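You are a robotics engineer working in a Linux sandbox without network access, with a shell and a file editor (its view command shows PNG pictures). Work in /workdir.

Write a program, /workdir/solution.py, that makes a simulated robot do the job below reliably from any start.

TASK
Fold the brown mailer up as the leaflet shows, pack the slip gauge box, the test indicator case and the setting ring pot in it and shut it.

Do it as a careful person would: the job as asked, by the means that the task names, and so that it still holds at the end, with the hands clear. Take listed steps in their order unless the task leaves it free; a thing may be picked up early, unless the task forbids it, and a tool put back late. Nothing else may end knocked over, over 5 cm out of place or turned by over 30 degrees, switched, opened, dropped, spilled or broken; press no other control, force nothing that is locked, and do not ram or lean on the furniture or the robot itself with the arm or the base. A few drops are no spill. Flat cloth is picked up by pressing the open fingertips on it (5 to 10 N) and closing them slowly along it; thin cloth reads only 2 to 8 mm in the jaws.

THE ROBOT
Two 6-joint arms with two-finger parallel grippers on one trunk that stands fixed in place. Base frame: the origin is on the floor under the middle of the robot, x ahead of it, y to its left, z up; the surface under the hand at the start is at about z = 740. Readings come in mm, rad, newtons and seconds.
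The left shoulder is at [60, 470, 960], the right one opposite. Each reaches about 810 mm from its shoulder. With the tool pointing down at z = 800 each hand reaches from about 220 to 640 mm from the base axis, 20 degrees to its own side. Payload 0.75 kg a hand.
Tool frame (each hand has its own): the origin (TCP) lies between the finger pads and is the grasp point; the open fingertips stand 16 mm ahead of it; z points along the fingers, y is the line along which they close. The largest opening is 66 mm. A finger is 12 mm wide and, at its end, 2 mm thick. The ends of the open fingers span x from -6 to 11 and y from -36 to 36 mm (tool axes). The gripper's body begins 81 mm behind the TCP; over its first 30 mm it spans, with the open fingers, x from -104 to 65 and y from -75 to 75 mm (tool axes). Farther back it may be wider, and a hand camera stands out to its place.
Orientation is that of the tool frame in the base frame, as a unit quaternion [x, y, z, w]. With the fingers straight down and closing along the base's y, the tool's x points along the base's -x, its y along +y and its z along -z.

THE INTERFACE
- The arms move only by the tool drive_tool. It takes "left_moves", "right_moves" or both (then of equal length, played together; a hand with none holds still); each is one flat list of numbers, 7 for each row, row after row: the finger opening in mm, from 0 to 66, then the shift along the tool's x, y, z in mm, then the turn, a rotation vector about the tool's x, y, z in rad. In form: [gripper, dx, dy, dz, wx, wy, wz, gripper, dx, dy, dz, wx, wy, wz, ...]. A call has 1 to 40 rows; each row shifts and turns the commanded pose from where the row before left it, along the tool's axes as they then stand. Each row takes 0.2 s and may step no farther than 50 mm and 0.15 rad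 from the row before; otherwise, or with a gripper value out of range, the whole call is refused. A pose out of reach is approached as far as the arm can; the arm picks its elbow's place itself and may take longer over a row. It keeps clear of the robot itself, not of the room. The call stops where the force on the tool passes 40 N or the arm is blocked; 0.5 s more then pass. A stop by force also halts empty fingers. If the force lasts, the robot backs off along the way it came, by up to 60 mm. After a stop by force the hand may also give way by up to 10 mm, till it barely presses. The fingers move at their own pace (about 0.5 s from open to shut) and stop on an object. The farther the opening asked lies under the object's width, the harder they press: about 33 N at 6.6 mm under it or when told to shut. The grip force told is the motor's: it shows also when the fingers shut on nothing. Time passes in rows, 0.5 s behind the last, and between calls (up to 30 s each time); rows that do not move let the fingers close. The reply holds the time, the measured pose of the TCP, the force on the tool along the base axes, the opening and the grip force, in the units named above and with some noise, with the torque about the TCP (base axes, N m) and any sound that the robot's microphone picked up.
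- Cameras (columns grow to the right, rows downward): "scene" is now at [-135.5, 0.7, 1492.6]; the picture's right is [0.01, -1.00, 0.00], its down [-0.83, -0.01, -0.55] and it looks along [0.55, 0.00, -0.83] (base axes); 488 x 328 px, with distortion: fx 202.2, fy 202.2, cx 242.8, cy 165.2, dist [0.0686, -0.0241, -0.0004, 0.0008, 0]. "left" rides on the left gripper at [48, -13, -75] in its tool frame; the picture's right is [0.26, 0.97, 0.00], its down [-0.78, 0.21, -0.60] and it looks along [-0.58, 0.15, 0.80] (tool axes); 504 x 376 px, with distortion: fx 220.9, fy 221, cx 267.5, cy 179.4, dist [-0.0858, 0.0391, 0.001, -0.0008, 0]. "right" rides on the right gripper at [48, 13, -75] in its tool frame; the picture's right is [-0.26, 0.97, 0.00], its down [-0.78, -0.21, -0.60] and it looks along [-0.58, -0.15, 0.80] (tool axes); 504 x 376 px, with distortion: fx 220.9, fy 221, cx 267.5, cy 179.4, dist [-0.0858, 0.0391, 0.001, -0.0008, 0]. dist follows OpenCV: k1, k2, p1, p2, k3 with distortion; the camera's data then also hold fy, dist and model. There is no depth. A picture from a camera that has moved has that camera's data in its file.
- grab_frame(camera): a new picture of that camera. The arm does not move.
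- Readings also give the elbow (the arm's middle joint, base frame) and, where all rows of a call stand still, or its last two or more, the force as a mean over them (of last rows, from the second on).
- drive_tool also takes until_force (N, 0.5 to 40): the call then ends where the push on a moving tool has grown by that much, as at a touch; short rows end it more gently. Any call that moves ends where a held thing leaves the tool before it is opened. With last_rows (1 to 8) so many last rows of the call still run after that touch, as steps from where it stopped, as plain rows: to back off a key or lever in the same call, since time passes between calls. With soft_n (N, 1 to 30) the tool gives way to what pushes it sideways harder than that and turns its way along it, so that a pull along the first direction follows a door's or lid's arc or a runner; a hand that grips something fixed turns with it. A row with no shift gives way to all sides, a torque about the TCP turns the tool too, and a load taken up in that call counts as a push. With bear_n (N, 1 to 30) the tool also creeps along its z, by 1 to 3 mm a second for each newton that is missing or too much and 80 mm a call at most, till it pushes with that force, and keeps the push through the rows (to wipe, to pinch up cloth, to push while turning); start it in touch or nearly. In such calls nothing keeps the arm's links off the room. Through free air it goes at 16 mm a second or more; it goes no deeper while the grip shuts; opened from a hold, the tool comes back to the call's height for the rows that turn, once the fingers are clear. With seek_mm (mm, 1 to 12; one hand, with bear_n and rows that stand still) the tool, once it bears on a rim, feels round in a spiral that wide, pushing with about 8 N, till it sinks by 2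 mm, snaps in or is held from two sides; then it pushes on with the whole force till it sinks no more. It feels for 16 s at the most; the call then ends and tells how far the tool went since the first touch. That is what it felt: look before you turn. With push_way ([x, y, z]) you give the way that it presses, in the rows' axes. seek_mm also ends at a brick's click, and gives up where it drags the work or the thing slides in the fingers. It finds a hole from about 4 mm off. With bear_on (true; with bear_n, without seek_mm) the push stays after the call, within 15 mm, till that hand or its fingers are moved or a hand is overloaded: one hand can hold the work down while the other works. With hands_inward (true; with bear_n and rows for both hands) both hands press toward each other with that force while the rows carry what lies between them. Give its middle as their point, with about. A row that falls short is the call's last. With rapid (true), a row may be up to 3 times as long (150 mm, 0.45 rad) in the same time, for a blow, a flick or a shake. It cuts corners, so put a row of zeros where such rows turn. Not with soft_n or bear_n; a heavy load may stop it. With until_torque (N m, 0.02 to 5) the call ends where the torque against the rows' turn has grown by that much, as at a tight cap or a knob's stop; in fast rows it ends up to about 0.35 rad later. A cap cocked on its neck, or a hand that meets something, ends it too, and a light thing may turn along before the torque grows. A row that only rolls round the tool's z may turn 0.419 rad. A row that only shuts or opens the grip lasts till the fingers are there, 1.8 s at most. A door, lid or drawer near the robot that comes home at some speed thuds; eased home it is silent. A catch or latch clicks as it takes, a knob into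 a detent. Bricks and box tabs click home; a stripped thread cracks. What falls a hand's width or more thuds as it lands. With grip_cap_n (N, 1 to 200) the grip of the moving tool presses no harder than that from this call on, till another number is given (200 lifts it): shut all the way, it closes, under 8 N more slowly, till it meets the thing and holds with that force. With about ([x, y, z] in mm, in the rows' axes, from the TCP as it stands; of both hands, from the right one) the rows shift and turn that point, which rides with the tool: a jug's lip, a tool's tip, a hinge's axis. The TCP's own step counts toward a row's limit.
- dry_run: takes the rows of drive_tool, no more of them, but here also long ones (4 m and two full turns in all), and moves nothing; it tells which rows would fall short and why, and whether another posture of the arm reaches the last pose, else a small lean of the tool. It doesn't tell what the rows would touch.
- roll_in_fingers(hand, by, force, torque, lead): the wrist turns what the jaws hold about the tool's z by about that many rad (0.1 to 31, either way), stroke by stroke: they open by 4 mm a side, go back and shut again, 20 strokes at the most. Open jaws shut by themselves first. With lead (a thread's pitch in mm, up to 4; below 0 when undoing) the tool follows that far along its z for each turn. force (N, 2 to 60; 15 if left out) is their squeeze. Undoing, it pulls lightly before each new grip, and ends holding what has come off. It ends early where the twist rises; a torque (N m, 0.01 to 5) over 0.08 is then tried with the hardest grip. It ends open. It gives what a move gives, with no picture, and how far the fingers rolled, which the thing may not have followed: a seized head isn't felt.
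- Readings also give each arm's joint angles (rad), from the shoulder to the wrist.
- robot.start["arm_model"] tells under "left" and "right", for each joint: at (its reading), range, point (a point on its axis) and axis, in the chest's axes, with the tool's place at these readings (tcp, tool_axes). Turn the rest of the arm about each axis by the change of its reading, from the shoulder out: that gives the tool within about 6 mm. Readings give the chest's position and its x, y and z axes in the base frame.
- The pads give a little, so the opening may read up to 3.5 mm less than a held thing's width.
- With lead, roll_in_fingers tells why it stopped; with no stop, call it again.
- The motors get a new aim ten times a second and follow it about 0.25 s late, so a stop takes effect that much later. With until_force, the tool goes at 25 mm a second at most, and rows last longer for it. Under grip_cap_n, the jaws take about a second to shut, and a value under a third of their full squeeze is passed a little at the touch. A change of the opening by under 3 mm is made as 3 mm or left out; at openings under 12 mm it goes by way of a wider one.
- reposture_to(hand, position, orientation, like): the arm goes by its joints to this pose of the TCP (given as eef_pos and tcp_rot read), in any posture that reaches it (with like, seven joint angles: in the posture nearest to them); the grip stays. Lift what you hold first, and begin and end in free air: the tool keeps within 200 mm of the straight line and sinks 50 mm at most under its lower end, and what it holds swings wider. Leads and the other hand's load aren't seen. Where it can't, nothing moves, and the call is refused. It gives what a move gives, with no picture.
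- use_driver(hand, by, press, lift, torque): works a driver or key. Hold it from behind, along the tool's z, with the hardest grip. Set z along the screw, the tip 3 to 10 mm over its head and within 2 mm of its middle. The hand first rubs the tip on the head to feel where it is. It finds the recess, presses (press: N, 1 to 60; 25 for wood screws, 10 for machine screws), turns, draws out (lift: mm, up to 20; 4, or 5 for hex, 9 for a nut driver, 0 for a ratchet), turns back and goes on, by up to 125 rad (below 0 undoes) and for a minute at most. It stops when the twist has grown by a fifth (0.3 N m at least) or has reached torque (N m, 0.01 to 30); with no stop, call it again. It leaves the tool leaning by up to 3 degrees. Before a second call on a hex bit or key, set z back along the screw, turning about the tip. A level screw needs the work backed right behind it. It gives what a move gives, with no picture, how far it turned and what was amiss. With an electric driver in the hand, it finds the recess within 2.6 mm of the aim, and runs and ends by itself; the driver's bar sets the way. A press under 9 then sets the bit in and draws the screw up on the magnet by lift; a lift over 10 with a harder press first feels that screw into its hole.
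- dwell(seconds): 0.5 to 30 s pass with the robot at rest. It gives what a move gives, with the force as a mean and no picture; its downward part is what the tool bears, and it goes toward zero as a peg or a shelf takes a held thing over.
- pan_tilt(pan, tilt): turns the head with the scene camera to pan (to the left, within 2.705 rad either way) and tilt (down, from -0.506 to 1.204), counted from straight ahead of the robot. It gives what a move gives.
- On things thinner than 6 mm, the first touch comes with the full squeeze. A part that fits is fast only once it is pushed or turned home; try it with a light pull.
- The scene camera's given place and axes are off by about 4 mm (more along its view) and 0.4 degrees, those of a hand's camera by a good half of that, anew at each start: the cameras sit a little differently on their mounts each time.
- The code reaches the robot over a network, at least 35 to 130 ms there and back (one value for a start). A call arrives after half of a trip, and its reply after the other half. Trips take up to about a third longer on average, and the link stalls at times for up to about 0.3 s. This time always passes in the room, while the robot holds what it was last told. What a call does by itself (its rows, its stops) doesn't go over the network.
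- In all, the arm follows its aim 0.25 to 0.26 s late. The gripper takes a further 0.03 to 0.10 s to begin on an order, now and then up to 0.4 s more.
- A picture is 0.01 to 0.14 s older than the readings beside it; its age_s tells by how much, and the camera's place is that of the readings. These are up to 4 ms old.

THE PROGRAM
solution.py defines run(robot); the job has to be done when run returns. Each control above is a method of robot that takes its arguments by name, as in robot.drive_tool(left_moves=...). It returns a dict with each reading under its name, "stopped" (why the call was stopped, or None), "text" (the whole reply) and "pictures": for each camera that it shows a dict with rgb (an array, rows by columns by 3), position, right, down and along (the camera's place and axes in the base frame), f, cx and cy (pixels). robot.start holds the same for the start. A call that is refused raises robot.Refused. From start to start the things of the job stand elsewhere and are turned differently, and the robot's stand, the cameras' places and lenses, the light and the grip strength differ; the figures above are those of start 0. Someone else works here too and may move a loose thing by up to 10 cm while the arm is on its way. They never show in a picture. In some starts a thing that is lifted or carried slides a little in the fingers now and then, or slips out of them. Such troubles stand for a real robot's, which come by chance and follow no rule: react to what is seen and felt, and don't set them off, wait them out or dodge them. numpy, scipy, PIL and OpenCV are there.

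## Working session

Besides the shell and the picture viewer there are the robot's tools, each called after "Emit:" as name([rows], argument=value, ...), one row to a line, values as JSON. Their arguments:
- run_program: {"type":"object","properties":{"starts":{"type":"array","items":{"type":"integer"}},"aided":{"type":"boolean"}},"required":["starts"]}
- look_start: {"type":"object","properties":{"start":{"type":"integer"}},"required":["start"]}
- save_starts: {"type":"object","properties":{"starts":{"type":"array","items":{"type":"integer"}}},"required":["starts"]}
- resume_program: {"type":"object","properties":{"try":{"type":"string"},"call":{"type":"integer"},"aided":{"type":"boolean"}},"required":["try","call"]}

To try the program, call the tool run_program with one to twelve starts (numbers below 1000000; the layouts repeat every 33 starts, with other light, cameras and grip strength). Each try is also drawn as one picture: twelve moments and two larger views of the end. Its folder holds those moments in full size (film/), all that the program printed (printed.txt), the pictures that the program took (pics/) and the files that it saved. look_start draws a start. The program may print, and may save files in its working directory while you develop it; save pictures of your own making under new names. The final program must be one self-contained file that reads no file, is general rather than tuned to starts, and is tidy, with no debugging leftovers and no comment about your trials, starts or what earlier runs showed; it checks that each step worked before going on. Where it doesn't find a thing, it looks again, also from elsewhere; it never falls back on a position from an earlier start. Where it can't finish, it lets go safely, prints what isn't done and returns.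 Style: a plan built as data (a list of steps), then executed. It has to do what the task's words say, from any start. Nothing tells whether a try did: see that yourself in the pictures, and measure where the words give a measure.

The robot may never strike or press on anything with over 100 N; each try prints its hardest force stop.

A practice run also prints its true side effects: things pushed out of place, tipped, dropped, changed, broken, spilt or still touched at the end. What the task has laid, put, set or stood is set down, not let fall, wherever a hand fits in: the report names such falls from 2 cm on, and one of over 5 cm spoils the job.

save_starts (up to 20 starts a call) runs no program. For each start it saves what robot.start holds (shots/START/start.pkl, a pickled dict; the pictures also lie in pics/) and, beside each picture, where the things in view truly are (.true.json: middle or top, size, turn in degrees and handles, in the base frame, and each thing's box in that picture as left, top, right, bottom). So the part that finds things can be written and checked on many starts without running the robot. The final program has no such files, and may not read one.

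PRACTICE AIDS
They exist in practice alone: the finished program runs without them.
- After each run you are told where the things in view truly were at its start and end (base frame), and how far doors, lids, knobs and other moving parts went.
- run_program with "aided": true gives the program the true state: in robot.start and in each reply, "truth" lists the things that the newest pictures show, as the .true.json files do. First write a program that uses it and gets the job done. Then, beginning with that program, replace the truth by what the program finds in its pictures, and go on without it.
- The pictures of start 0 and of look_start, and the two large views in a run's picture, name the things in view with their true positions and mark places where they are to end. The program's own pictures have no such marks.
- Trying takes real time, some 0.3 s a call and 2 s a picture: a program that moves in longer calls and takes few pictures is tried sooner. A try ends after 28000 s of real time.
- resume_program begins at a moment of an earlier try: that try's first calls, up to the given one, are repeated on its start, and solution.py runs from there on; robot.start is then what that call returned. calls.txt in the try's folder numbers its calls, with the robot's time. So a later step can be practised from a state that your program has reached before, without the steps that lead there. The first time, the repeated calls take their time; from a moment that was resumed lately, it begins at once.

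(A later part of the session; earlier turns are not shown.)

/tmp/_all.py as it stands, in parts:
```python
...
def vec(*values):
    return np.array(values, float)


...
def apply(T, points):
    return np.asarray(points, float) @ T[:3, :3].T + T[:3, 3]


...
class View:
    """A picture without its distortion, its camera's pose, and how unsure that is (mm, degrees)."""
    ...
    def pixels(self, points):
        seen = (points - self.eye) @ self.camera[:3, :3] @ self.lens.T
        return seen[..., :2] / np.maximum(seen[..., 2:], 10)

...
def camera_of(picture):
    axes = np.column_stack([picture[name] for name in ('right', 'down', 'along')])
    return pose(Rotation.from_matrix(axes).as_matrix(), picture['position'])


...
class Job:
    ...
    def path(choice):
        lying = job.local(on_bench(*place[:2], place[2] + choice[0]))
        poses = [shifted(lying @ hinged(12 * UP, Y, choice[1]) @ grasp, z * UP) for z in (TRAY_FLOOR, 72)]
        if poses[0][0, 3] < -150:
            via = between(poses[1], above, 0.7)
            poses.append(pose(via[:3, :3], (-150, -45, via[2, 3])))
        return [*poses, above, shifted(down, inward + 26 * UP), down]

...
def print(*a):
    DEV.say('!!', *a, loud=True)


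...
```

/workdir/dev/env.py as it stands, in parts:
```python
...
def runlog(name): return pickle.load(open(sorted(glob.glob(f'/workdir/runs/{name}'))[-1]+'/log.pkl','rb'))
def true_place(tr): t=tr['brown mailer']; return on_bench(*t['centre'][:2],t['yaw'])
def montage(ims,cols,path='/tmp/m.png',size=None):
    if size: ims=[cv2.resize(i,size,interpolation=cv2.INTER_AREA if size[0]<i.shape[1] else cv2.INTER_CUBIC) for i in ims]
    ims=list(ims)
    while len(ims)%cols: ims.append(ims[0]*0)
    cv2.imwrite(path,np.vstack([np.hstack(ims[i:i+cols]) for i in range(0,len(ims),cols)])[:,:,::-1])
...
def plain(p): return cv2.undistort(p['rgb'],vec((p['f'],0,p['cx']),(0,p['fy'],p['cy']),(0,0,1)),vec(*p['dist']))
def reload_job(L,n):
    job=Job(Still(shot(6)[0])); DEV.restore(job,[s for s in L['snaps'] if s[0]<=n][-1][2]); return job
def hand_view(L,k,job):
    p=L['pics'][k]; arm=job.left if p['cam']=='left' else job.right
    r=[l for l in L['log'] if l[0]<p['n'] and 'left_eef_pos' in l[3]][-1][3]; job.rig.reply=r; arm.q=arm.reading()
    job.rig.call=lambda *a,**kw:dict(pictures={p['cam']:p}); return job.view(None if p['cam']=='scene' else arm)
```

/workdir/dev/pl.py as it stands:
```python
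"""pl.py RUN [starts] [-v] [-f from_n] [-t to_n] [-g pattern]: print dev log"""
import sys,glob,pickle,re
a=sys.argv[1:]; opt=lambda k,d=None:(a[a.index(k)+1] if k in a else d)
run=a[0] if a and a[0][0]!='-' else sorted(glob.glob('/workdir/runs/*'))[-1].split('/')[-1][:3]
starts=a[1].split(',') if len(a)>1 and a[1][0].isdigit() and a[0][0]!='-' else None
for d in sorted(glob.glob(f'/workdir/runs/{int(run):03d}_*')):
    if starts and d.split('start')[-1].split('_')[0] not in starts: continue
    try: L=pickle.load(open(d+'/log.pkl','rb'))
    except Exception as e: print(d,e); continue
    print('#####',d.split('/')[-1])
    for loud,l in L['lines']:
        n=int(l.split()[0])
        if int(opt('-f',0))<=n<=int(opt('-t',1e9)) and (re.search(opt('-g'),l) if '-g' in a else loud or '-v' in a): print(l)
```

```bash
cd /workdir && cat src/p4_vision.py; cat dev/shw.py
```

```text
# ---------------------------------------------------------------------------------------- pictures

def soft(value, low, high):
    return np.clip((value - low) / (high - low), 0, 1)


def moved_by(T, change):
    """A pose shifted and turned about its own origin, both along the base's axes."""
    return pose((twist(change[3:]) @ T)[:3, :3], T[:3, 3] + change[:3])


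def bench_grid(middle, half, step):
    x, y = np.mgrid[-half:half + 1e-6:step, -half:half + 1e-6:step]
    return np.stack([middle[0] + x, middle[1] + y, np.full(x.shape, BENCH)], -1)


def paint(grid, outline, value, image):
    """Fills an outline on the bench in an image that belongs to a grid."""
    cells = (outline[:, 1::-1] - grid[0, 0, 1::-1]) / (grid[1, 0, 0] - grid[0, 0, 0])
    return cv2.fillPoly(image, [np.int32(cells * 16)], value, shift=4)


class View:
    """A picture without its distortion, its camera's pose, and how unsure that is (mm, degrees)."""

    def __init__(self, picture, camera, slack):
        self.camera, self.slack = camera, np.repeat([slack[0], np.radians(slack[1])], 3)
        self.lens = vec((picture['f'], 0, picture['cx'] - 0.5), (0, picture['fy'], picture['cy'] - 0.5),
                        (0, 0, 1))
        plain = cv2.undistort(np.float32(picture['rgb']), self.lens, vec(*picture['dist']))
        red, green, blue = cv2.split(cv2.GaussianBlur(plain, (0, 0), 0.6) + 8)
        self.light, self.tint = (red + green + blue) / 3, red - blue
        self.warmth, self.greenness = np.log(red / blue), np.log(green ** 2 / red / blue)
        self.known = np.float32(plain.any(2))
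        tan = soft(self.warmth, 0.14, 0.24) * soft(abs(self.greenness - 0.1), 0.26, 0.18)
        other = np.maximum.reduce([soft(-self.warmth, 0.14, 0.24), soft(self.warmth, 0.24, 0.34),
                                   soft(self.light / np.percentile(self.light, 80), 0.64, 0.84)])
        self.card = np.float32(tan - (1 - tan) * other)     # 0 on the dark grey of the robot

    @property
    def eye(self):
        return self.camera[:3, 3]

    def pixels(self, points):
        seen = (points - self.eye) @ self.camera[:3, :3] @ self.lens.T
        return seen[..., :2] / np.maximum(seen[..., 2:], 10)

    def sample(self, image, points):
        """The values of an image at a two-dimensional array of points."""
        return cv2.remap(image, np.float32(self.pixels(points)), None, cv2.INTER_LINEAR)

    def hide(self, points, margin):
        """Takes what lies behind a convex body for unknown."""
        hull = cv2.convexHull(np.int32(np.clip(self.pixels(points), -3000, 3000)))
        cv2.fillConvexPoly(self.known, hull, 0)
        cv2.polylines(self.known, [hull], True, 0, 2 * margin)
        self.card *= self.known

    def shadow(self, points):
        """The points of the bench that lie behind given ones."""
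        return self.eye + (points - self.eye) * (self.eye[2] - BENCH) / (self.eye[2] - points[..., 2:])

    def ground(self):
        """For each pixel, the point of the bench's plane that it shows."""
        v, u = np.indices(self.card.shape)
        rays = np.dstack([u, v, np.ones_like(u)]) @ np.linalg.inv(self.lens).T @ self.camera[:3, :3].T
        return self.eye + rays * (BENCH - self.eye[2]) / np.minimum(rays[..., 2:], -0.05)

    def outline(self, points):
        """The outline on the bench of what a convex body covers."""
        return cv2.convexHull(np.float32(self.shadow(points)[:, :2]))[:, 0]

    def seek(self, evidence, shapes_at, guess, distance, yaws, step):
        """The place near a guess at which shapes on the bench agree best with evidence, and how well."""
        stamps = {yaw: shapes_at(on_bench(*guess[:2], yaw)) for yaw in yaws}
        size = max(norm(shape[:, :2] - guess[:2]).max() for shapes in stamps.values() for shape, _ in shapes)
        size, distance = step * np.ceil(size / step), step * np.ceil(distance / step)
        seen = self.sample(np.float32(evidence * self.known), bench_grid(guess, size + distance, step))
        grid, best = bench_grid(guess, size, step), (None, -np.inf)
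        for yaw, shapes in stamps.items():
            stamp = np.zeros(grid.shape[:2], np.float32)
            for shape, value in shapes:
                paint(grid, shape, value, stamp)
            scores = cv2.matchTemplate(seen, stamp, cv2.TM_CCORR) / np.abs(stamp).sum()
            if scores.max() > best[1]:
                cell = vec(*np.unravel_index(scores.argmax(), scores.shape))
                best = vec(*guess[:2] + cell * step - distance, yaw), scores.max()
        return best

    def rim(self, frames, panels=ALL_PANELS):
        """The rim points in sight: which, where, the way across the rim, and whether card is behind."""
        T = vec(*frames.values())[RIM_PANELS]
        points = np.einsum('nij,nj->ni', T[:, :3, :3], RIM_POINTS) + T[:, :3, 3]
        outward, face = np.einsum('nij,nj->ni', T[:, :3, :3], RIM_NORMALS), T[:, :3, 2]
        sight = self.eye - points
        face = -face * np.sign((sight * face).sum(1) * (sight * outward).sum(1))[:, None]
        points += face * CARD / 2
        across = unit(np.cross(sight, np.cross(face, outward)))
        across *= np.sign((across * (outward + face)).sum(1))[:, None]
        depth = (points - self.eye) @ self.camera[:3, 2]
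        across *= depth[:, None] / self.lens[0, 0]
        half = vec(*self.card.shape[::-1]) / 2
        inside = (abs(self.pixels(points) - half) < half + 20).all(1)
        chosen = np.flatnonzero((depth > 40) & inside & panels[RIM_PANELS])
        points, across = points[chosen], across[chosen]
        beside = meetings(frames, self.eye, points + 2 * across).min(0)
        behind = (np.minimum(beside, 9) - 1)[:, None] * sight[chosen]
        free = (beside > 1) & (norm(behind) > 8) & (abs(((2 * across - behind) * face[chosen]).sum(1)) > 5)
        free |= np.isinf(beside)
        free &= (1 - meetings(frames, self.eye, points).min(0)) * norm(sight[chosen]) < 6
        return chosen[free], points[free], across[free], np.isfinite(beside[free])

    def profiles(self, points, across, backed, reach):
        """Pixel offsets across the rim, and for each point how much each looks like the rim."""
        steps = np.arange(-reach - 2, reach + 2.1, 0.5)
        probes = points[:, None] + steps[:, None] * across[:, None]
        card, tint, light = (self.sample(image, probes) for image in (self.card, self.tint, self.light))
        inside, outside, level = card[:, :-8] > 0.3, card[:, 8:], light[:, 4:-4] + 20
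        paling, shading = (image[:, 3:-5] - image[:, 5:-3] for image in (tint, light))
        strength = np.where(backed[:, None], np.hypot(shading, paling / 2) * (self.sample(self.known, probes)[:, 8:] > 0.9),
                            np.maximum(paling, 0) * (outside < -0.3))
        middle = np.abs(card[:, len(steps) // 2 + np.r_[-4, 4]]) > 0.3
        return steps[4:-4], strength * inside / level, middle[:, 0] & (middle[:, 1] | backed)

    def misses(self, frames, reach):
        """The rim points that are found, with the way across and how many pixels off they lie."""
        chosen, points, across, backed = self.rim(frames)
        if not len(chosen):
            return chosen, points, across, np.zeros(0), 0
        steps, strength, seen = self.profiles(points, across, backed, reach)
        best = (strength * np.exp(-0.5 * (steps / reach) ** 2)).argmax(1)
        weights = strength ** 2 * (abs(steps - steps[best, None]) <= 1.5)
        found = (strength[np.arange(len(best)), best] > 0.04) & (~backed | (reach <= 4))
        misses = weights[found] @ steps / weights[found].sum(1)
        share = (abs(misses[~backed[found]]) < 1.5).sum() / max(1, (seen & ~backed | found & ~backed).sum())
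        return chosen[found], points[found], across[found], misses, share


Fit = namedtuple('Fit', 'place angles cameras spread information shares count')


def fit_rim(views, place, angles, spread, reaches):
    """Fits the mailer's place and creases, and the cameras, to the rim in the pictures.

    spread tells how unsure x, y, yaw and each crease are beforehand.
    """
    given = [view.camera for view in views]
    start = np.r_[place, [angles.get(name, 0) for name in CREASES], np.zeros(6 * len(views))]
    prior = np.diag(np.concatenate([np.maximum(spread, 1e-3), *(view.slack for view in views)]) ** -2.0)
    state, size = start.copy(), 3 + len(CREASES)
    for reach in reaches:
        frames = folded(dict(zip(CREASES, state[3:])), on_bench(*state[:3]))
        axes = vec(UP, *(frames[name][:3, :3] @ PANELS[name].axis for name in CREASES)) * np.radians(1)
        pivots = vec(frames['base'][:3, 3], *(apply(frames[name], PANELS[name].point) for name in CREASES))
        slopes, misses, shares = [], [], []
        for i, view in enumerate(views):
            own = slice(size + 6 * i, size + 6 * i + 6)
            view.camera = moved_by(given[i], state[own])
            chosen, points, across, miss, share = view.misses(frames, reach)
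            per_mm = across / (across ** 2).sum(1, keepdims=True)
            slope = np.zeros((len(chosen), len(state)))
            slope[:, :2] = per_mm[:, :2]
            slope[:, 2:size] = np.einsum('nki,ni->nk', np.cross(axes, points[:, None] - pivots), per_mm)
            slope[:, 3:size] *= CARRIED.T[RIM_PANELS[chosen]]
            slope[:, own] = -np.c_[per_mm, np.cross(points - view.eye, per_mm)]
            slopes, misses, shares = slopes + [slope], misses + [miss], shares + [share]
        slope, miss, change = np.vstack(slopes), np.concatenate(misses), np.zeros(len(state))
        for tolerance in np.geomspace(reach, max(0.7, reach / 5), 6):
            weighted = slope.T / (1 + ((miss - slope @ change) / tolerance) ** 2) / max(1.5, reach / 2) ** 2
            information = weighted @ slope
            change = np.linalg.solve(information + prior, weighted @ miss - prior @ (state - start))
        state = state + change
    cameras = []
    for view, camera, change in zip(views, given, state[size:].reshape(-1, 6)):
        view.camera = camera
        cameras.append(moved_by(camera, change))
    return Fit(state[:3], dict(zip(CREASES, state[3:])), cameras,
               np.sqrt(np.diag(np.linalg.inv(information + prior)))[:size], information, shares, len(miss))


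def outlines(frames):
    return [apply(frame, np.c_[PANELS[name].outline, np.full(len(PANELS[name].outline), CARD / 2)])
            for name, frame in frames.items()]


def seek_mailer(view, angles, guess, distance, yaws):
    def shapes_at(place):
        return [(view.shadow(outline), 1) for outline in outlines(folded(angles, place))]
    return view.seek(view.card, shapes_at, guess, distance, yaws, 5)


def block(size, grown=0, base=0):
    """Points on the edges of a box with rounded corners: length, width, height and corner radius."""
    length, width, height, radius = size
    turns = np.arange(0, 360, 90)[:, None] + np.linspace(0, 90, 4)
    radius = max(radius, -grown)
    middles = vec((1, 1), (-1, 1), (-1, -1), (1, -1))[:, None] * (length / 2 - radius, width / 2 - radius)
    ring = (middles + (radius + grown) * np.stack([cos(turns), sin(turns)], -1)).reshape(-1, 2)
    return np.vstack([np.c_[ring, np.full(len(ring), z)] for z in (base, base + height)])


def rim_of(size):
    """Points close together all round the foot of a block."""
    ring = block(size)[:16]
    return np.vstack([np.linspace(a, b, 1 + int(norm(b - a) / 10)) for a, b in zip(ring, np.roll(ring, -1, 0))])


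def seek_layers(view, evidence, layers, guess, distance, yaws, step):
    """The place of a thing that is given as bodies with the evidence due on each, and how clear it is."""
    def shapes_at(place):
        return [(view.outline(apply(place, points)), value) for points, value in layers]
    place, _ = view.seek(evidence, shapes_at, guess, distance, yaws, step)
    turns = np.arange(-6, 7, 1.5) if len(yaws) > 1 else vec(0)
    return view.seek(evidence, shapes_at, place, 2 * step, place[2] + turns, step / 3)


def off_bench(view):
    """1 where the picture shows something that is neither bench nor card, else -1."""
    blue = view.light * np.exp(-view.warmth / 2)
    bright = soft(blue / np.median(blue[view.warmth < -0.4]), 0.8, 0.9)
    bench = soft(-view.warmth, 0.12, 0.2) * np.maximum(bright, soft(-view.warmth, 0.4, 0.5))
    return 1 - 2 * np.maximum(bench, view.card)


def camera_of(picture):
    axes = np.column_stack([picture[name] for name in ('right', 'down', 'along')])
    return pose(Rotation.from_matrix(axes).as_matrix(), picture['position'])


def agreement(views, frames, moving):
    """How well the pictures bear the mailer out, by the card it covers and the moving panels' rims."""
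    total, shapes = 0, outlines(frames)
    for view in views:
        mask = np.zeros(view.card.shape, np.float32)
        for shape in shapes:
            cv2.fillPoly(mask, [np.int32(np.clip(view.pixels(shape), -2000, 2000) * 16)], 1, shift=4)
        total += np.vdot(mask, view.card) * norm(view.eye - frames['base'][:3, 3]) / view.lens[0, 0] / 25
        _, points, across, backed = view.rim(frames, moving)
        if len(points):
            _, strength, seen = view.profiles(points, across, backed, 1.5)
            total += (soft(strength.max(1), 0.02, 0.09) - 0.35) @ seen
    return total


def likeliest(views, place, angles, creases, options):
    """The angles, with some creases as expected or as in one of the options, that fit the pictures best."""
    def score(option):
        return agreement(views, folded(option, place), CARRIED[CREASES.index(creases[0])]) + 7 * (option is angles)
    return max([angles, *({**angles, **dict(zip(creases, option))} for option in options)], key=score)


def scan_creases(views, place, angles, creases):
    """The angles with the given creases tried all over their range."""
    for side in SIDES:
        wall = named(side, 'outer', 'top', 'inner')
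        if wall[0] in creases:
            angles = likeliest(views, place, angles, wall, WALL_SHAPES)
    for name in [name for name in CREASES if name in creases and 'inner' not in name] * 2:
        if not boxed_in(name, angles):
            together = [name, name.replace('top', 'inner')] if 'top' in name else [name]
            tried = np.arange(-50 * ('ear' in name), 111, 5 / len(together))
            angles = likeliest(views, place, angles, together, zip(tried, tried))
    return angles
"""shw.py RUN:n ...: draw fit on recorded looks"""
import sys; A=sys.argv[1:]; sys.argv=sys.argv[:1]; __name__='x'
exec(open('/workdir/dev/trk.py').read())
job=Job(Still(shot(6)[0])); DEV.before=lambda *a:None; DEV.after=lambda j,f:setattr(DEV,'fit',f); ims=[]
for a in A:
    r,n=a.split(':'); L=runlog(r); k=[k for k in L['looks'] if k['n']==int(n)][0]
    job.place=k['place']; job.angles=dict(k['angles']); job.creased=set(k['creased']); job.notes=k['notes']
    if 'stand the back' in k['tag']: k['creases']=k['creases']+['left back ear','right back ear']; job.creased|=set(k['creases'])
    V=views_of(L,k); job.track(V,k['creases']); f=DEV.fit; print(a,DEV.brief(f.angles),'|',DEV.brief(k['true'][1]))
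    for v,i,c in zip(V,k['pics'],f.cameras):
        im=draw(v,folded(f.angles,on_bench(*f.place)),c,3,rgb=plain(L['pics'][i])); u,w=(v.pixels(vec(*f.place[:2],780))*3).astype(int); h=200 if L['pics'][i]['cam']=='scene' else 330
        im=cv2.copyMakeBorder(im,400,400,400,400,0)[w+400-h:w+400+h,u+400-h:u+400+h]; ims.append(im)
montage(ims,3,size=(560,560))
```

Emit:
resume_program(try="080_start57", call=366, aided=true)

```text
start 57: the program ran to its end; ended at 711 s after 40 calls; force stops 0; side effects: parcel tray was pushed out of place; picture: runs/081_start57/film.png
truly, at the start (base frame, mm): brown mailer middle [348.0, -96.0, 741.0], turned -87.0 degrees; slip gauge box middle [553.0, 241.0, 754.0], turned -89.0 degrees; brown mailer inside top [352.0, -96.0, 743.0], turned -87.0 degrees; test indicator case middle [473.0, 246.0, 754.0], turned -98.0 degrees; setting ring pot middle [395.0, 250.0, 754.0], turned -93.0 degrees; brown mailer front wall middle [265.0, -99.0, 741.0], turned to 0.0 degrees (shut 90.0, open 0.0); outgoing tray middle [473.0, 246.0, 747.0], turned -93.0 degrees; brown mailer back wall middle [431.0, -92.0, 741.0], turned to -0.0 degrees (shut 90.0, open 0.0); brown mailer right outer wall middle [353.0, -221.0, 741.0], turned to -0.0 degrees (shut 90.0, open 0.0); brown mailer right front ear middle [272.0, -219.0, 741.0], turned to -0.0 degrees (shut 90.0, open 0.0); brown mailer left outer wall middle [342.0, 29.0, 741.0], turned to -0.0 degrees (shut 90.0, open 0.0); brown mailer right back ear middle [435.0, -212.0, 741.0], turned to 0.0 degrees (shut 90.0, open 0.0); brown mailer left front ear middle [261.0, 20.0, 741.0], turned to -0.0 degrees (shut 90.0, open 0.0); brown mailer right wall top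 middle [355.0, -250.0, 741.0], turned to 0.0 degrees (shut 90.0, open 0.0); brown mailer left back ear middle [424.0, 27.0, 741.0], turned to 0.0 degrees (shut 90.0, open 0.0); brown mailer left wall top middle [341.0, 59.0, 741.0], turned to 0.0 degrees (shut 90.0, open 0.0)
truly, at the end (base frame, mm): brown mailer middle [406.0, -89.0, 741.0], turned -94.0 degrees; slip gauge box middle [449.0, 358.0, 754.0], turned -87.0 degrees; brown mailer inside top [410.0, -89.0, 743.0], turned -94.0 degrees; test indicator case middle [369.0, 359.0, 754.0], turned -96.0 degrees; setting ring pot middle [291.0, 361.0, 754.0], turned -91.0 degrees; brown mailer left wall top middle [413.0, 6.0, 795.0], turned to 79.6 degrees (shut 90.0, open 0.0); brown mailer right wall top middle [399.0, -184.0, 795.0], turned to 79.5 degrees (shut 90.0, open 0.0); brown mailer left front ear middle [381.0, 8.0, 767.0], turned to 89.5 degrees (shut 90.0, open 0.0); brown mailer left outer wall middle [413.0, 10.0, 768.0], turned to 89.6 degrees (shut 90.0, open 0.0); brown mailer left inner wall middle [412.0, 2.0, 770.0], turned to 99.5 degrees (shut 90.0, open 0.0); brown mailer right outer wall middle [399.0, -187.0, 768.0], turned to 89.6 degrees (shut 90.0, open 0.0); brown mailer right inner wall middle [399.0, -180.0, 770.0], turned to 99.6 degrees (shut 90.0, open 0.0); brown mailer left back ear middle [444.0, 4.0, 767.0], turned to 89.5 degrees (shut 90.0, open 0.0); brown mailer left lid wing middle [469.0, 13.0, 851.0], turned to 0.1 degrees (shut 90.0, open 0.0); brown mailer right lid wing middle [454.0, -199.0, 851.0], turned to 0.6 degrees (shut 90.0, open 0.0); brown mailer front wall middle [350.0, -85.0, 768.0], turned to 89.9 degrees (shut 90.0, open 0.0)
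truly, parts that move: brown mailer front wall turns from 90 (shut) to 0 (open) degrees: 0 at the start, 0 to 91.2 on the way, 89.9 at the end; brown mailer back wall turns from 90 (shut) to 0 (open) degrees: -0 at the start, -0 to 160.7 on the way, 90.4 at the end; brown mailer right outer wall turns from 90 (shut) to 0 (open) degrees: -0 at the start, -0 to 90.5 on the way, 89.6 at the end; brown mailer right front ear turns from 90 (shut) to 0 (open) degrees: -0 at the start, -0 to 152.3 on the way, 89.5 at the end; brown mailer left outer wall turns from 90 (shut) to 0 (open) degrees: -0 at the start, -0 to 90.5 on the way, 89.6 at the end; brown mailer right back ear turns from 90 (shut) to 0 (open) degrees: 0 at the start, -73.5 to 150.2 on the way, 89.5 at the end; brown mailer left front ear turns from 90 (shut) to 0 (open) degrees: -0 at the start, -0 to 156.7 on the way, 89.5 at the end; brown mailer right wall top turns from 90 (shut) to 0 (open) degrees: 0 at the start, 0 to 98.8 on the way, 79.5 at the end
```

```bash
cd /workdir && cat > /tmp/q.py <<'E'
exec(open('/workdir/dev/env.py').read())
L=runlog('080_start61')
ims=[]
for k in L['looks']:
    if k['n'] in (173,198):
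        for i in k['pics']:
            p=L['pics'][i]; job=reload_job(L,k['n']); v=hand_view(L,i,job)
            ims.append(cv2.resize(plain(p),(504,376)))
            if k['n']==198: 
                print(p['cam'],np.percentile(v.light,[20,50,80]))
ims2=[]
k=[k for k in L['looks'] if k['n']==198][0]
for i in k['pics']:
    job=reload_job(L,198); v=hand_view(L,i,job); ims.append(cv2.resize(np.uint8(np.dstack([v.card*120+128]*3)),(504,376)))
montage(ims,3)
E
python3 /tmp/q.py
```

```text
scene [ 75.9 108.9 180.5]
left [ 40.1 139.6 167.4]
right [ 49.1 159.1 187.1]
```

View /tmp/m.png

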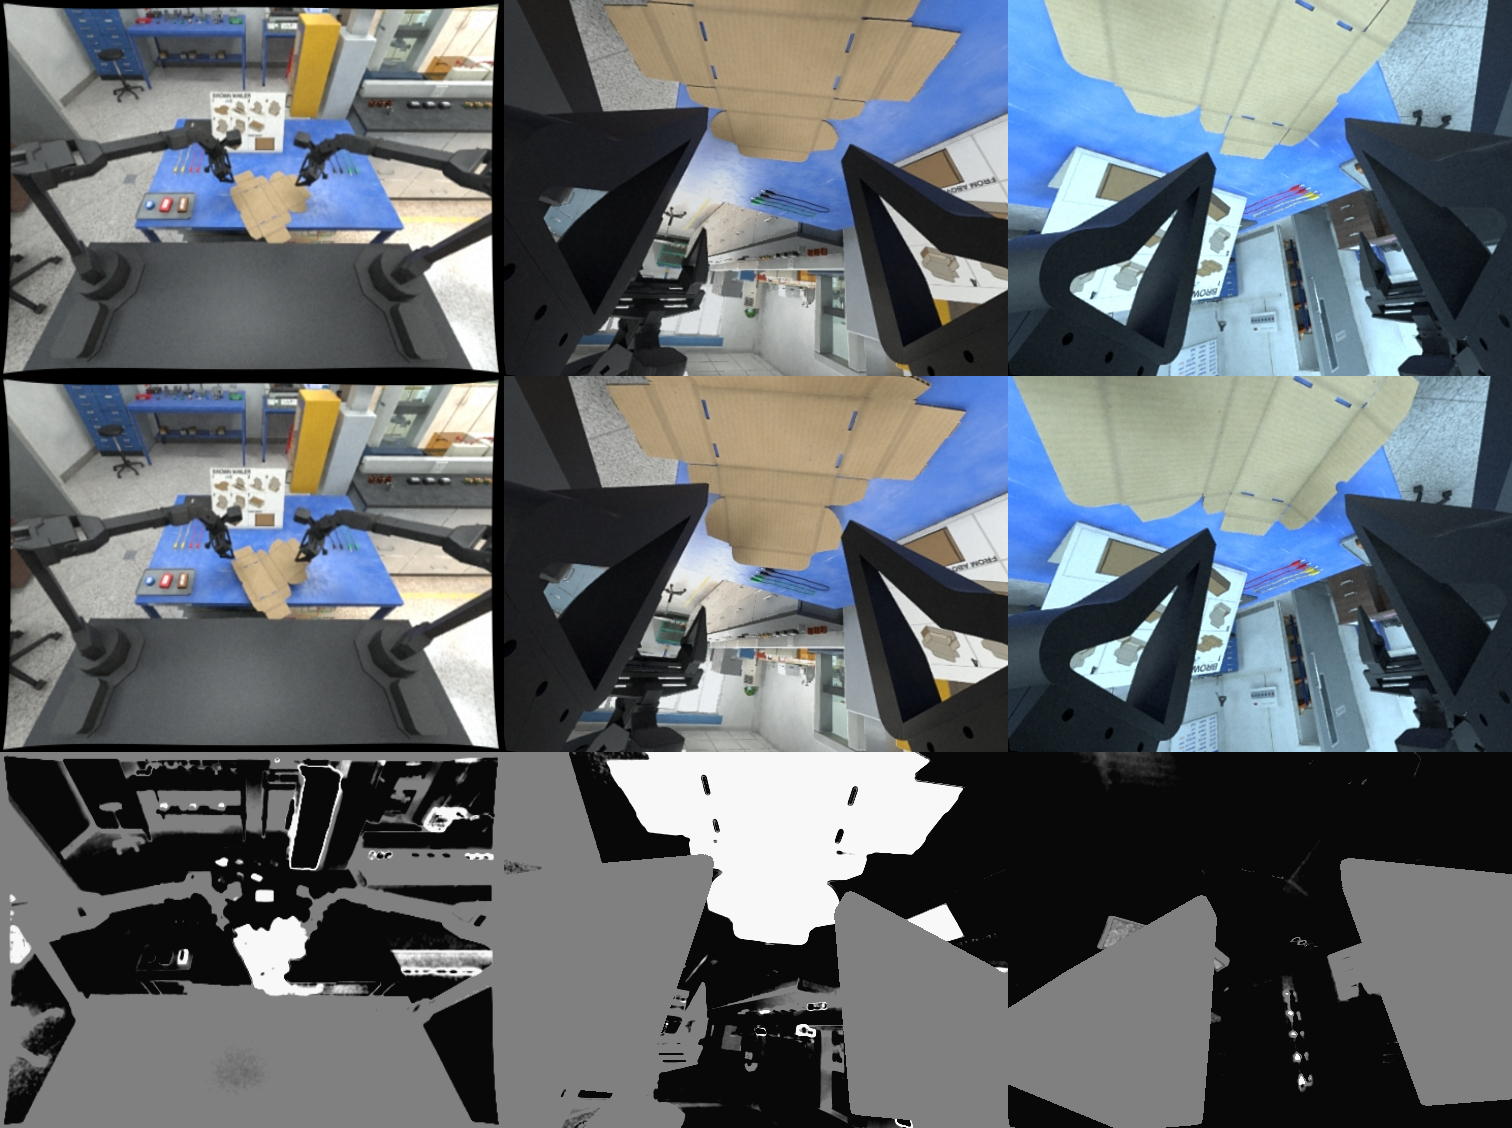

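```bash
cd /workdir && python3 dev/pl.py 081 -v | cut -c1-90 | tail -42; ls shots | tr '\n' ' '; ls runs | tail -40 | tr '\n' ' '
```

```text
380  d20 l -103,22,23 e-1,2,-3 F-10,-4,1 g66.0 box1,1,0 t0 lfe=90 lbe=90 lo=90 lt=80 li=10
381  d40 l -102,40,23 e-0,0,-3 F-10,-3,2 g66.0 box1,1,0 t0 lfe=90 lbe=90 lo=90 lt=80 li=10
382  off l -140,43,54 e0,3,-1 F2,4,-2 g66.0 box-0,1,-1 t0 lfe=90 lbe=90 lo=90 lt=80 li=100
382 TRY 12 6 -40
385  near l -106,1,18 e0,1,-2 F-2,-3,2 g66.0 box0,0,0 t0 lfe=90 lbe=90 lo=90 lt=80 li=100 
386  d0 l -104,2,27 e-2,2,-5 F-7,1,-3 g66.0 box0,0,-1 t0 lfe=90 lbe=90 lo=90 lt=80 li=100 
387  d-10 l -104,-6,28 e-2,4,-4 F-4,4,-3 g66.0 box0,-1,-1 t0 lfe=90 lbe=90 lo=90 lt=80 li=
388  d-20 l -104,-17,28 e-2,3,-4 F-4,5,-2 g66.0 box0,-1,0 t0 lfe=90 lbe=90 lo=90 lt=80 li=
389  d-40 l -103,-36,29 e-1,4,-3 F-4,4,-3 g66.0 box0,-1,-1 t0 lfe=90 lbe=90 lo=90 lt=80 li
390  off l -139,-39,53 e1,1,-2 F2,2,-2 g66.0 box0,-1,-1 t0 lfe=90 lbe=90 lo=90 lt=80 li=10
390 TRY 6 2 40
393  near l -105,1,17 e1,1,-3 F-2,-3,1 g66.0 box0,0,-0 t0 lfe=90 lbe=90 lo=90 lt=80 li=100
394  d0 l -103,1,21 e-1,1,-5 F-4,-0,-2 g66.0 box1,-1,-1 t0 lfe=90 lbe=90 lo=90 lt=80 li=10
395  d10 l -103,12,24 e-1,2,-2 F-5,-4,1 g66.0 box1,0,-0 t0 lfe=90 lbe=90 lo=90 lt=80 li=10
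396  d20 l -104,22,23 e-2,2,-3 F-6,-4,1 g66.0 box1,-1,-0 t0 lfe=90 lbe=90 lo=90 lt=80 li=1
397  d40 l -104,42,22 e-2,2,-4 F-5,-4,2 g66.0 box1,0,-0 t0 lbe=90 lo=90 lt=80 li=100 rfe=9
398  off l -140,41,52 e-0,1,-3 F2,4,-2 g66.0 box1,0,-0 t0 lfe=90 lbe=90 lo=90 lt=80 li=100
398 TRY 6 2 -30
401  near l -106,1,17 e0,1,-3 F-2,-3,1 g66.0 box0,0,-0 t0 lfe=90 lbe=90 lo=90 lt=80 li=100
402  d0 l -103,2,22 e-1,2,-4 F-3,2,-2 g66.0 box1,0,-0 t0 lfe=90 lbe=90 lo=90 lt=80 li=100 
403  d-7 l -103,-4,21 e-1,3,-5 F-1,3,-3 g66.0 box1,0,-0 t0 lfe=90 lbe=90 lo=90 lt=80 li=10
404  d-15 l -103,-10,21 e-1,5,-5 F-0,4,-3 g66.0 box1,0,-0 t0 lfe=90 lbe=90 lo=90 lt=80 li=
405  d-30 l -103,-25,22 e-1,5,-4 F-0,3,-3 g66.0 box1,0,-0 t0 lfe=90 lbe=90 lo=90 lt=80 li=
406  off l -138,-28,52 e2,2,-3 F2,2,-2 g66.0 box1,0,-0 t0 lfe=90 lbe=90 lo=90 lt=80 li=100
406 Traceback (most recent call last):
  File "solution.py", line 2193, in run
    try: _run(robot)
         ~~~~^^^^^^^
  File "solution.py", line 2078, in run
    carry_out(job, step)
    ~~~~~~~~~^^^^^^^^^^^
  File "solution.py", line 2062, in carry_out
    step.act(job)
    ~~~~~~~~^^^^^
  File "solution.py", line 1993, in <lambda>
    FOR_PACKING = Step('bring the box to the middle', lambda job: shift_box(job, PACKING_S
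                                                                  ~~~~~~~~~^^^^^^^^^^^^^^^
  File "solution.py", line 2216, in shift_box
    raise ValueError
ValueError

406 real 900 s, cpu 2 s, pics 0
0 1 10 11 12 13 14 15 16 17 18 19 2 20 21 22 23 24 25 26 27 28 29 3 30 31 32 33 34 35 4 44 5 6 66 7 8 9 077_start34 077_start35 077_start37 077_start38 077_start40 077_start41 077_start46 078_start34 078_start43 078_start45 078_start48 078_start49 078_start50 078_start51 078_start52 078_start53 078_start54 079_start36 079_start39 079_start42 079_start44 079_start47 079_start55 079_start56 079_start58 079_start60 079_start62 079_start63 079_start65 080_start57 080_start59 080_start61 080_start64 080_start69 080_start72 080_start73 080_start79 080_start81 080_start84 081_start57 
```

```bash
cd /workdir && cat > /tmp/wb.py <<'E'
exec(open('/workdir/dev/env.py').read())
import re
seen=set()
def lg(c): return np.log(c[...,0]/c[...,2]), np.log(c[...,1]**2/c[...,0]/c[...,2])
out={}
for d in sorted(glob.glob('/workdir/runs/0[78]*_start*'))[::-1]:
    s=int(d.split('start')[-1])
    if s in seen or not os.path.exists(d+'/log.pkl'): continue
    L=pickle.load(open(d+'/log.pkl','rb'))
    P=[p for p in L['pics'] if 'get to know' in p['tag'] or 'find the' in p['tag']]
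    if len(P)<12: continue
    seen.add(s); row=[]
    for cam in ('scene','left','right'):
        C=[];G=[]
        for p in P:
            if p['cam']!=cam or 'brown mailer' not in p['truth']: continue
            v=View(p,camera_of(p),(1,1)); im=np.float32(plain(p))+8
            pts=apply(true_place(p['truth']),vec(*[(x,y,3) for x in range(-70,71,10) for y in range(-70,180,10)]))
            px=v.pixels(pts); ok=(px>5).all(1)&(px<vec(*im.shape[1::-1])-5).all(1)
            c=im[px[ok,1].astype(int),px[ok,0].astype(int)]; c=c[c.mean(1)>80]
            if len(c)>100: C.append([*map(np.median,lg(c)),np.median(c.mean(1))])
            raw=np.float32(p['rgb'])+8
            dark=raw[200:].reshape(-1,3); dark=dark[(dark.mean(1)<np.percentile(dark.mean(1),50))]
            G.append([*lg(np.median(dark,0)),np.median(dark)])
        C=vec(*C);G=vec(*G); out[s,cam]=C,G
        row.append('w%.2f±%.2f g%.2f±%.2f L%3.0f |%5.2f %5.2f'%(np.median(C[:,0]),C[:,0].std(),np.median(C[:,1]),C[:,1].std(),np.median(C[:,2]),*np.median(G,0)[:2]))
    print('%3d'%s,'   '.join(row))
pickle.dump(out,open('/tmp/wb.pkl','wb'))
E
python3 /tmp/wb.py
```

```text
 84 w0.48±0.00 g0.04±0.00 L176 | 0.07 -0.07   w0.41±0.01 g0.07±0.00 L146 |-0.06 -0.09   w0.39±0.00 g0.06±0.00 L189 |-0.04 -0.07
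 81 w0.48±0.00 g0.13±0.00 L183 | 0.06  0.01   w0.50±0.01 g0.10±0.00 L177 | 0.04 -0.04   w0.40±0.01 g0.14±0.00 L179 |-0.05  0.00
 79 w0.43±0.00 g0.14±0.00 L175 | 0.01  0.04   w0.43±0.00 g0.14±0.00 L148 |-0.03 -0.02   w0.47±0.01 g0.12±0.00 L170 | 0.05 -0.03
 73 w0.41±0.00 g0.07±0.00 L200 |-0.01 -0.03   w0.38±0.00 g0.07±0.00 L170 |-0.08 -0.08   w0.19±0.00 g0.13±0.00 L193 |-0.28 -0.03
 72 w0.41±0.00 g0.07±0.00 L187 | 0.00 -0.05   w0.46±0.01 g0.06±0.01 L167 | 0.04 -0.07   w0.42±0.01 g0.06±0.00 L162 | 0.00 -0.07
 69 w0.34±0.00 g0.11±0.00 L173 |-0.08  0.00   w0.34±0.01 g0.11±0.00 L160 |-0.12 -0.02   w0.31±0.00 g0.10±0.00 L175 |-0.15 -0.03
 64 w0.45±0.00 g0.06±0.00 L183 | 0.04 -0.06   w0.36±0.00 g0.09±0.00 L188 |-0.07 -0.04   w0.43±0.01 g0.05±0.00 L190 | 0.02 -0.10
 61 w0.36±0.00 g0.12±0.00 L188 |-0.06  0.01   w0.35±0.00 g0.11±0.00 L158 |-0.07 -0.02   w0.07±0.00 g0.18±0.00 L188 |-0.38  0.06
 59 w0.49±0.00 g0.12±0.00 L210 | 0.10  0.00   w0.46±0.01 g0.12±0.00 L176 | 0.03 -0.02   w0.44±0.01 g0.12±0.00 L195 | 0.02 -0.02
 57 w0.43±0.00 g0.12±0.00 L203 | 0.03  0.00   w0.40±0.01 g0.10±0.00 L206 |-0.05 -0.05   w0.42±0.01 g0.11±0.01 L213 | 0.00 -0.04
 65 w0.39±0.00 g0.10±0.00 L211 |-0.01 -0.01   w0.38±0.01 g0.10±0.00 L190 |-0.07 -0.03   w0.39±0.01 g0.13±0.00 L200 |-0.06 -0.02
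 63 w0.38±0.00 g0.09±0.00 L212 |-0.03 -0.03   w0.21±0.00 g0.14±0.00 L190 |-0.26  0.00   w0.38±0.00 g0.10±0.00 L190 |-0.08 -0.05
 62 w0.40±0.00 g0.12±0.00 L207 | 0.02 -0.02   w0.39±0.01 g0.10±0.00 L176 |-0.05 -0.07   w0.38±0.01 g0.12±0.01 L192 |-0.06 -0.04
 60 w0.39±0.00 g0.09±0.00 L176 |-0.03 -0.02   w0.40±0.01 g0.10±0.00 L171 |-0.06 -0.05   w0.40±0.00 g0.09±0.00 L179 |-0.04 -0.04
 58 w0.47±0.00 g0.07±0.00 L182 | 0.06 -0.05   w0.45±0.01 g0.09±0.00 L186 | 0.03 -0.04   w0.50±0.01 g0.09±0.00 L165 | 0.07 -0.04
 56 w0.34±0.01 g0.10±0.01 L227 |-0.04 -0.04   w0.38±0.01 g0.08±0.00 L177 |-0.09 -0.08   w0.40±0.03 g0.10±0.03 L221 | 0.00 -0.07
 55 w0.49±0.00 g0.08±0.00 L192 | 0.10 -0.04   w0.49±0.01 g0.09±0.00 L194 | 0.09 -0.05   w0.47±0.01 g0.08±0.00 L197 | 0.06 -0.08
 47 w0.42±0.00 g0.09±0.00 L182 | 0.01 -0.01   w0.37±0.00 g0.06±0.00 L186 |-0.07 -0.07   w0.41±0.00 g0.07±0.00 L194 |-0.02 -0.08
 44 w0.37±0.00 g0.10±0.00 L184 |-0.02 -0.01   w0.33±0.00 g0.12±0.00 L193 |-0.11 -0.02   w0.44±0.01 g0.10±0.00 L190 | 0.00 -0.05
 42 w0.53±0.00 g0.05±0.00 L192 | 0.13 -0.06   w0.45±0.00 g0.09±0.00 L183 | 0.00 -0.08   w0.42±0.00 g0.07±0.00 L181 | 0.00 -0.07
 39 w0.40±0.00 g0.11±0.00 L213 | 0.00  0.00   w0.38±0.01 g0.11±0.00 L199 |-0.05 -0.02   w0.37±0.01 g0.11±0.00 L208 |-0.07 -0.02
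 36 w0.50±0.00 g0.17±0.00 L167 | 0.08  0.05   w0.50±0.00 g0.18±0.00 L169 | 0.00  0.03   w0.57±0.01 g0.15±0.00 L176 | 0.13  0.01
 54 w0.41±0.00 g0.12±0.00 L203 | 0.01  0.03   w0.42±0.01 g0.16±0.00 L188 |-0.03  0.00   w0.30±0.01 g0.15±0.00 L184 |-0.15  0.02
 53 w0.43±0.00 g0.12±0.00 L209 | 0.03 -0.01   w0.40±0.01 g0.10±0.01 L169 |-0.02 -0.04   w0.34±0.01 g0.13±0.00 L196 |-0.06  0.00
 52 w0.45±0.00 g0.12±0.00 L185 | 0.05  0.00   w0.46±0.00 g0.13±0.00 L187 | 0.00 -0.02   w0.46±0.00 g0.12±0.00 L179 | 0.00 -0.03
 51 w0.28±0.00 g0.13±0.00 L234 |-0.08 -0.01   w0.52±0.02 g0.08±0.02 L200 | 0.11 -0.11   w0.40±0.02 g0.10±0.01 L201 |-0.06 -0.08
 50 w0.34±0.00 g0.14±0.00 L214 |-0.02  0.00   w0.39±0.01 g0.14±0.01 L195 |-0.05 -0.02   w0.38±0.01 g0.13±0.01 L212 |-0.03 -0.03
 49 w0.41±0.00 g0.10±0.00 L219 | 0.02 -0.02   w0.42±0.01 g0.11±0.00 L190 |-0.02 -0.02   w0.36±0.01 g0.12±0.00 L206 |-0.08 -0.02
 48 w0.41±0.01 g0.11±0.00 L198 | 0.03 -0.02   w0.41±0.01 g0.12±0.01 L194 |-0.04 -0.04   w0.48±0.03 g0.12±0.02 L191 | 0.04 -0.04
 45 w0.33±0.00 g0.12±0.00 L187 |-0.09  0.01   w0.41±0.01 g0.08±0.00 L190 |-0.09 -0.07   w0.37±0.00 g0.08±0.00 L169 |-0.11 -0.08
 43 w0.48±0.00 g0.09±0.00 L195 | 0.08 -0.03   w0.41±0.01 g0.09±0.01 L213 |-0.01 -0.07   w0.44±0.01 g0.08±0.00 L178 | 0.03 -0.08
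 34 w0.39±0.00 g0.12±0.00 L209 | 0.00  0.00   w0.32±0.00 g0.13±0.00 L206 |-0.15 -0.01   w0.41±0.04 g0.11±0.04 L220 | 0.02 -0.07
 46 w0.33±0.00 g0.10±0.00 L229 |-0.06 -0.01   w0.34±0.00 g0.07±0.00 L203 |-0.09 -0.06   w0.30±0.01 g0.13±0.00 L192 |-0.15 -0.03
 41 w0.38±0.00 g0.13±0.00 L203 |-0.01  0.01   w0.41±0.01 g0.13±0.00 L195 |-0.02 -0.02   w0.36±0.03 g0.13±0.03 L214 |-0.08 -0.02
 40 w0.46±0.00 g0.13±0.00 L183 | 0.04  0.01   w0.52±0.00 g0.13±0.00 L167 | 0.07 -0.03   w0.44±0.01 g0.13±0.00 L186 |-0.02 -0.02
 38 w0.44±0.00 g0.10±0.00 L177 | 0.02 -0.01   w0.42±0.01 g0.11±0.00 L169 |-0.03 -0.03   w0.40±0.00 g0.11±0.00 L159 |-0.03 -0.03
 37 w0.38±0.00 g0.07±0.00 L201 |-0.03 -0.03   w0.37±0.01 g0.08±0.00 L168 |-0.08 -0.08   w0.36±0.00 g0.08±0.00 L187 |-0.08 -0.06
 35 w0.44±0.01 g0.07±0.00 L216 | 0.06 -0.06   w0.42±0.01 g0.11±0.01 L187 |-0.04 -0.05   w0.38±0.01 g0.08±0.01 L188 |-0.05 -0.06
 33 w0.37±0.00 g0.11±0.00 L207 |-0.02  0.00   w0.40±0.02 g0.11±0.02 L210 | 0.00 -0.03   w0.43±0.01 g0.12±0.01 L205 | 0.02 -0.02
  6 w0.51±0.00 g0.11±0.00 L168 | 0.08  0.00   w0.48±0.01 g0.13±0.00 L163 | 0.00 -0.02   w0.50±0.01 g0.11±0.00 L172 | 0.05 -0.03
 31 w0.47±0.00 g0.10±0.00 L184 | 0.07 -0.02   w0.50±0.00 g0.11±0.00 L182 | 0.12 -0.02   w0.47±0.01 g0.11±0.00 L187 | 0.08 -0.02
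  3 w0.44±0.00 g0.08±0.00 L172 | 0.03 -0.03   w0.46±0.01 g0.09±0.00 L174 |-0.05 -0.08   w0.43±0.01 g0.08±0.00 L168 |-0.03 -0.07
 28 w0.44±0.00 g0.10±0.00 L200 | 0.06 -0.03   w0.44±0.00 g0.09±0.00 L193 | 0.03 -0.07   w0.44±0.01 g0.12±0.00 L202 | 0.04 -0.04
 26 w0.39±0.00 g0.15±0.00 L187 |-0.01  0.04   w0.41±0.00 g0.11±0.00 L175 |-0.02 -0.03   w0.39±0.00 g0.12±0.00 L170 |-0.02 -0.02
 11 w0.41±0.00 g0.06±0.00 L195 | 0.00 -0.05   w0.42±0.01 g0.10±0.01 L175 |-0.01 -0.05   w0.34±0.01 g0.10±0.00 L172 |-0.11 -0.05
 14 w0.42±0.00 g0.10±0.00 L201 | 0.03 -0.01   w0.48±0.05 g0.12±0.04 L214 | 0.10 -0.07   w0.47±0.01 g0.09±0.00 L193 | 0.04 -0.05
  9 w0.42±0.00 g0.10±0.00 L205 | 0.03 -0.02   w0.43±0.01 g0.07±0.00 L194 | 0.00 -0.07   w0.40±0.01 g0.10±0.00 L170 |-0.01 -0.05
```

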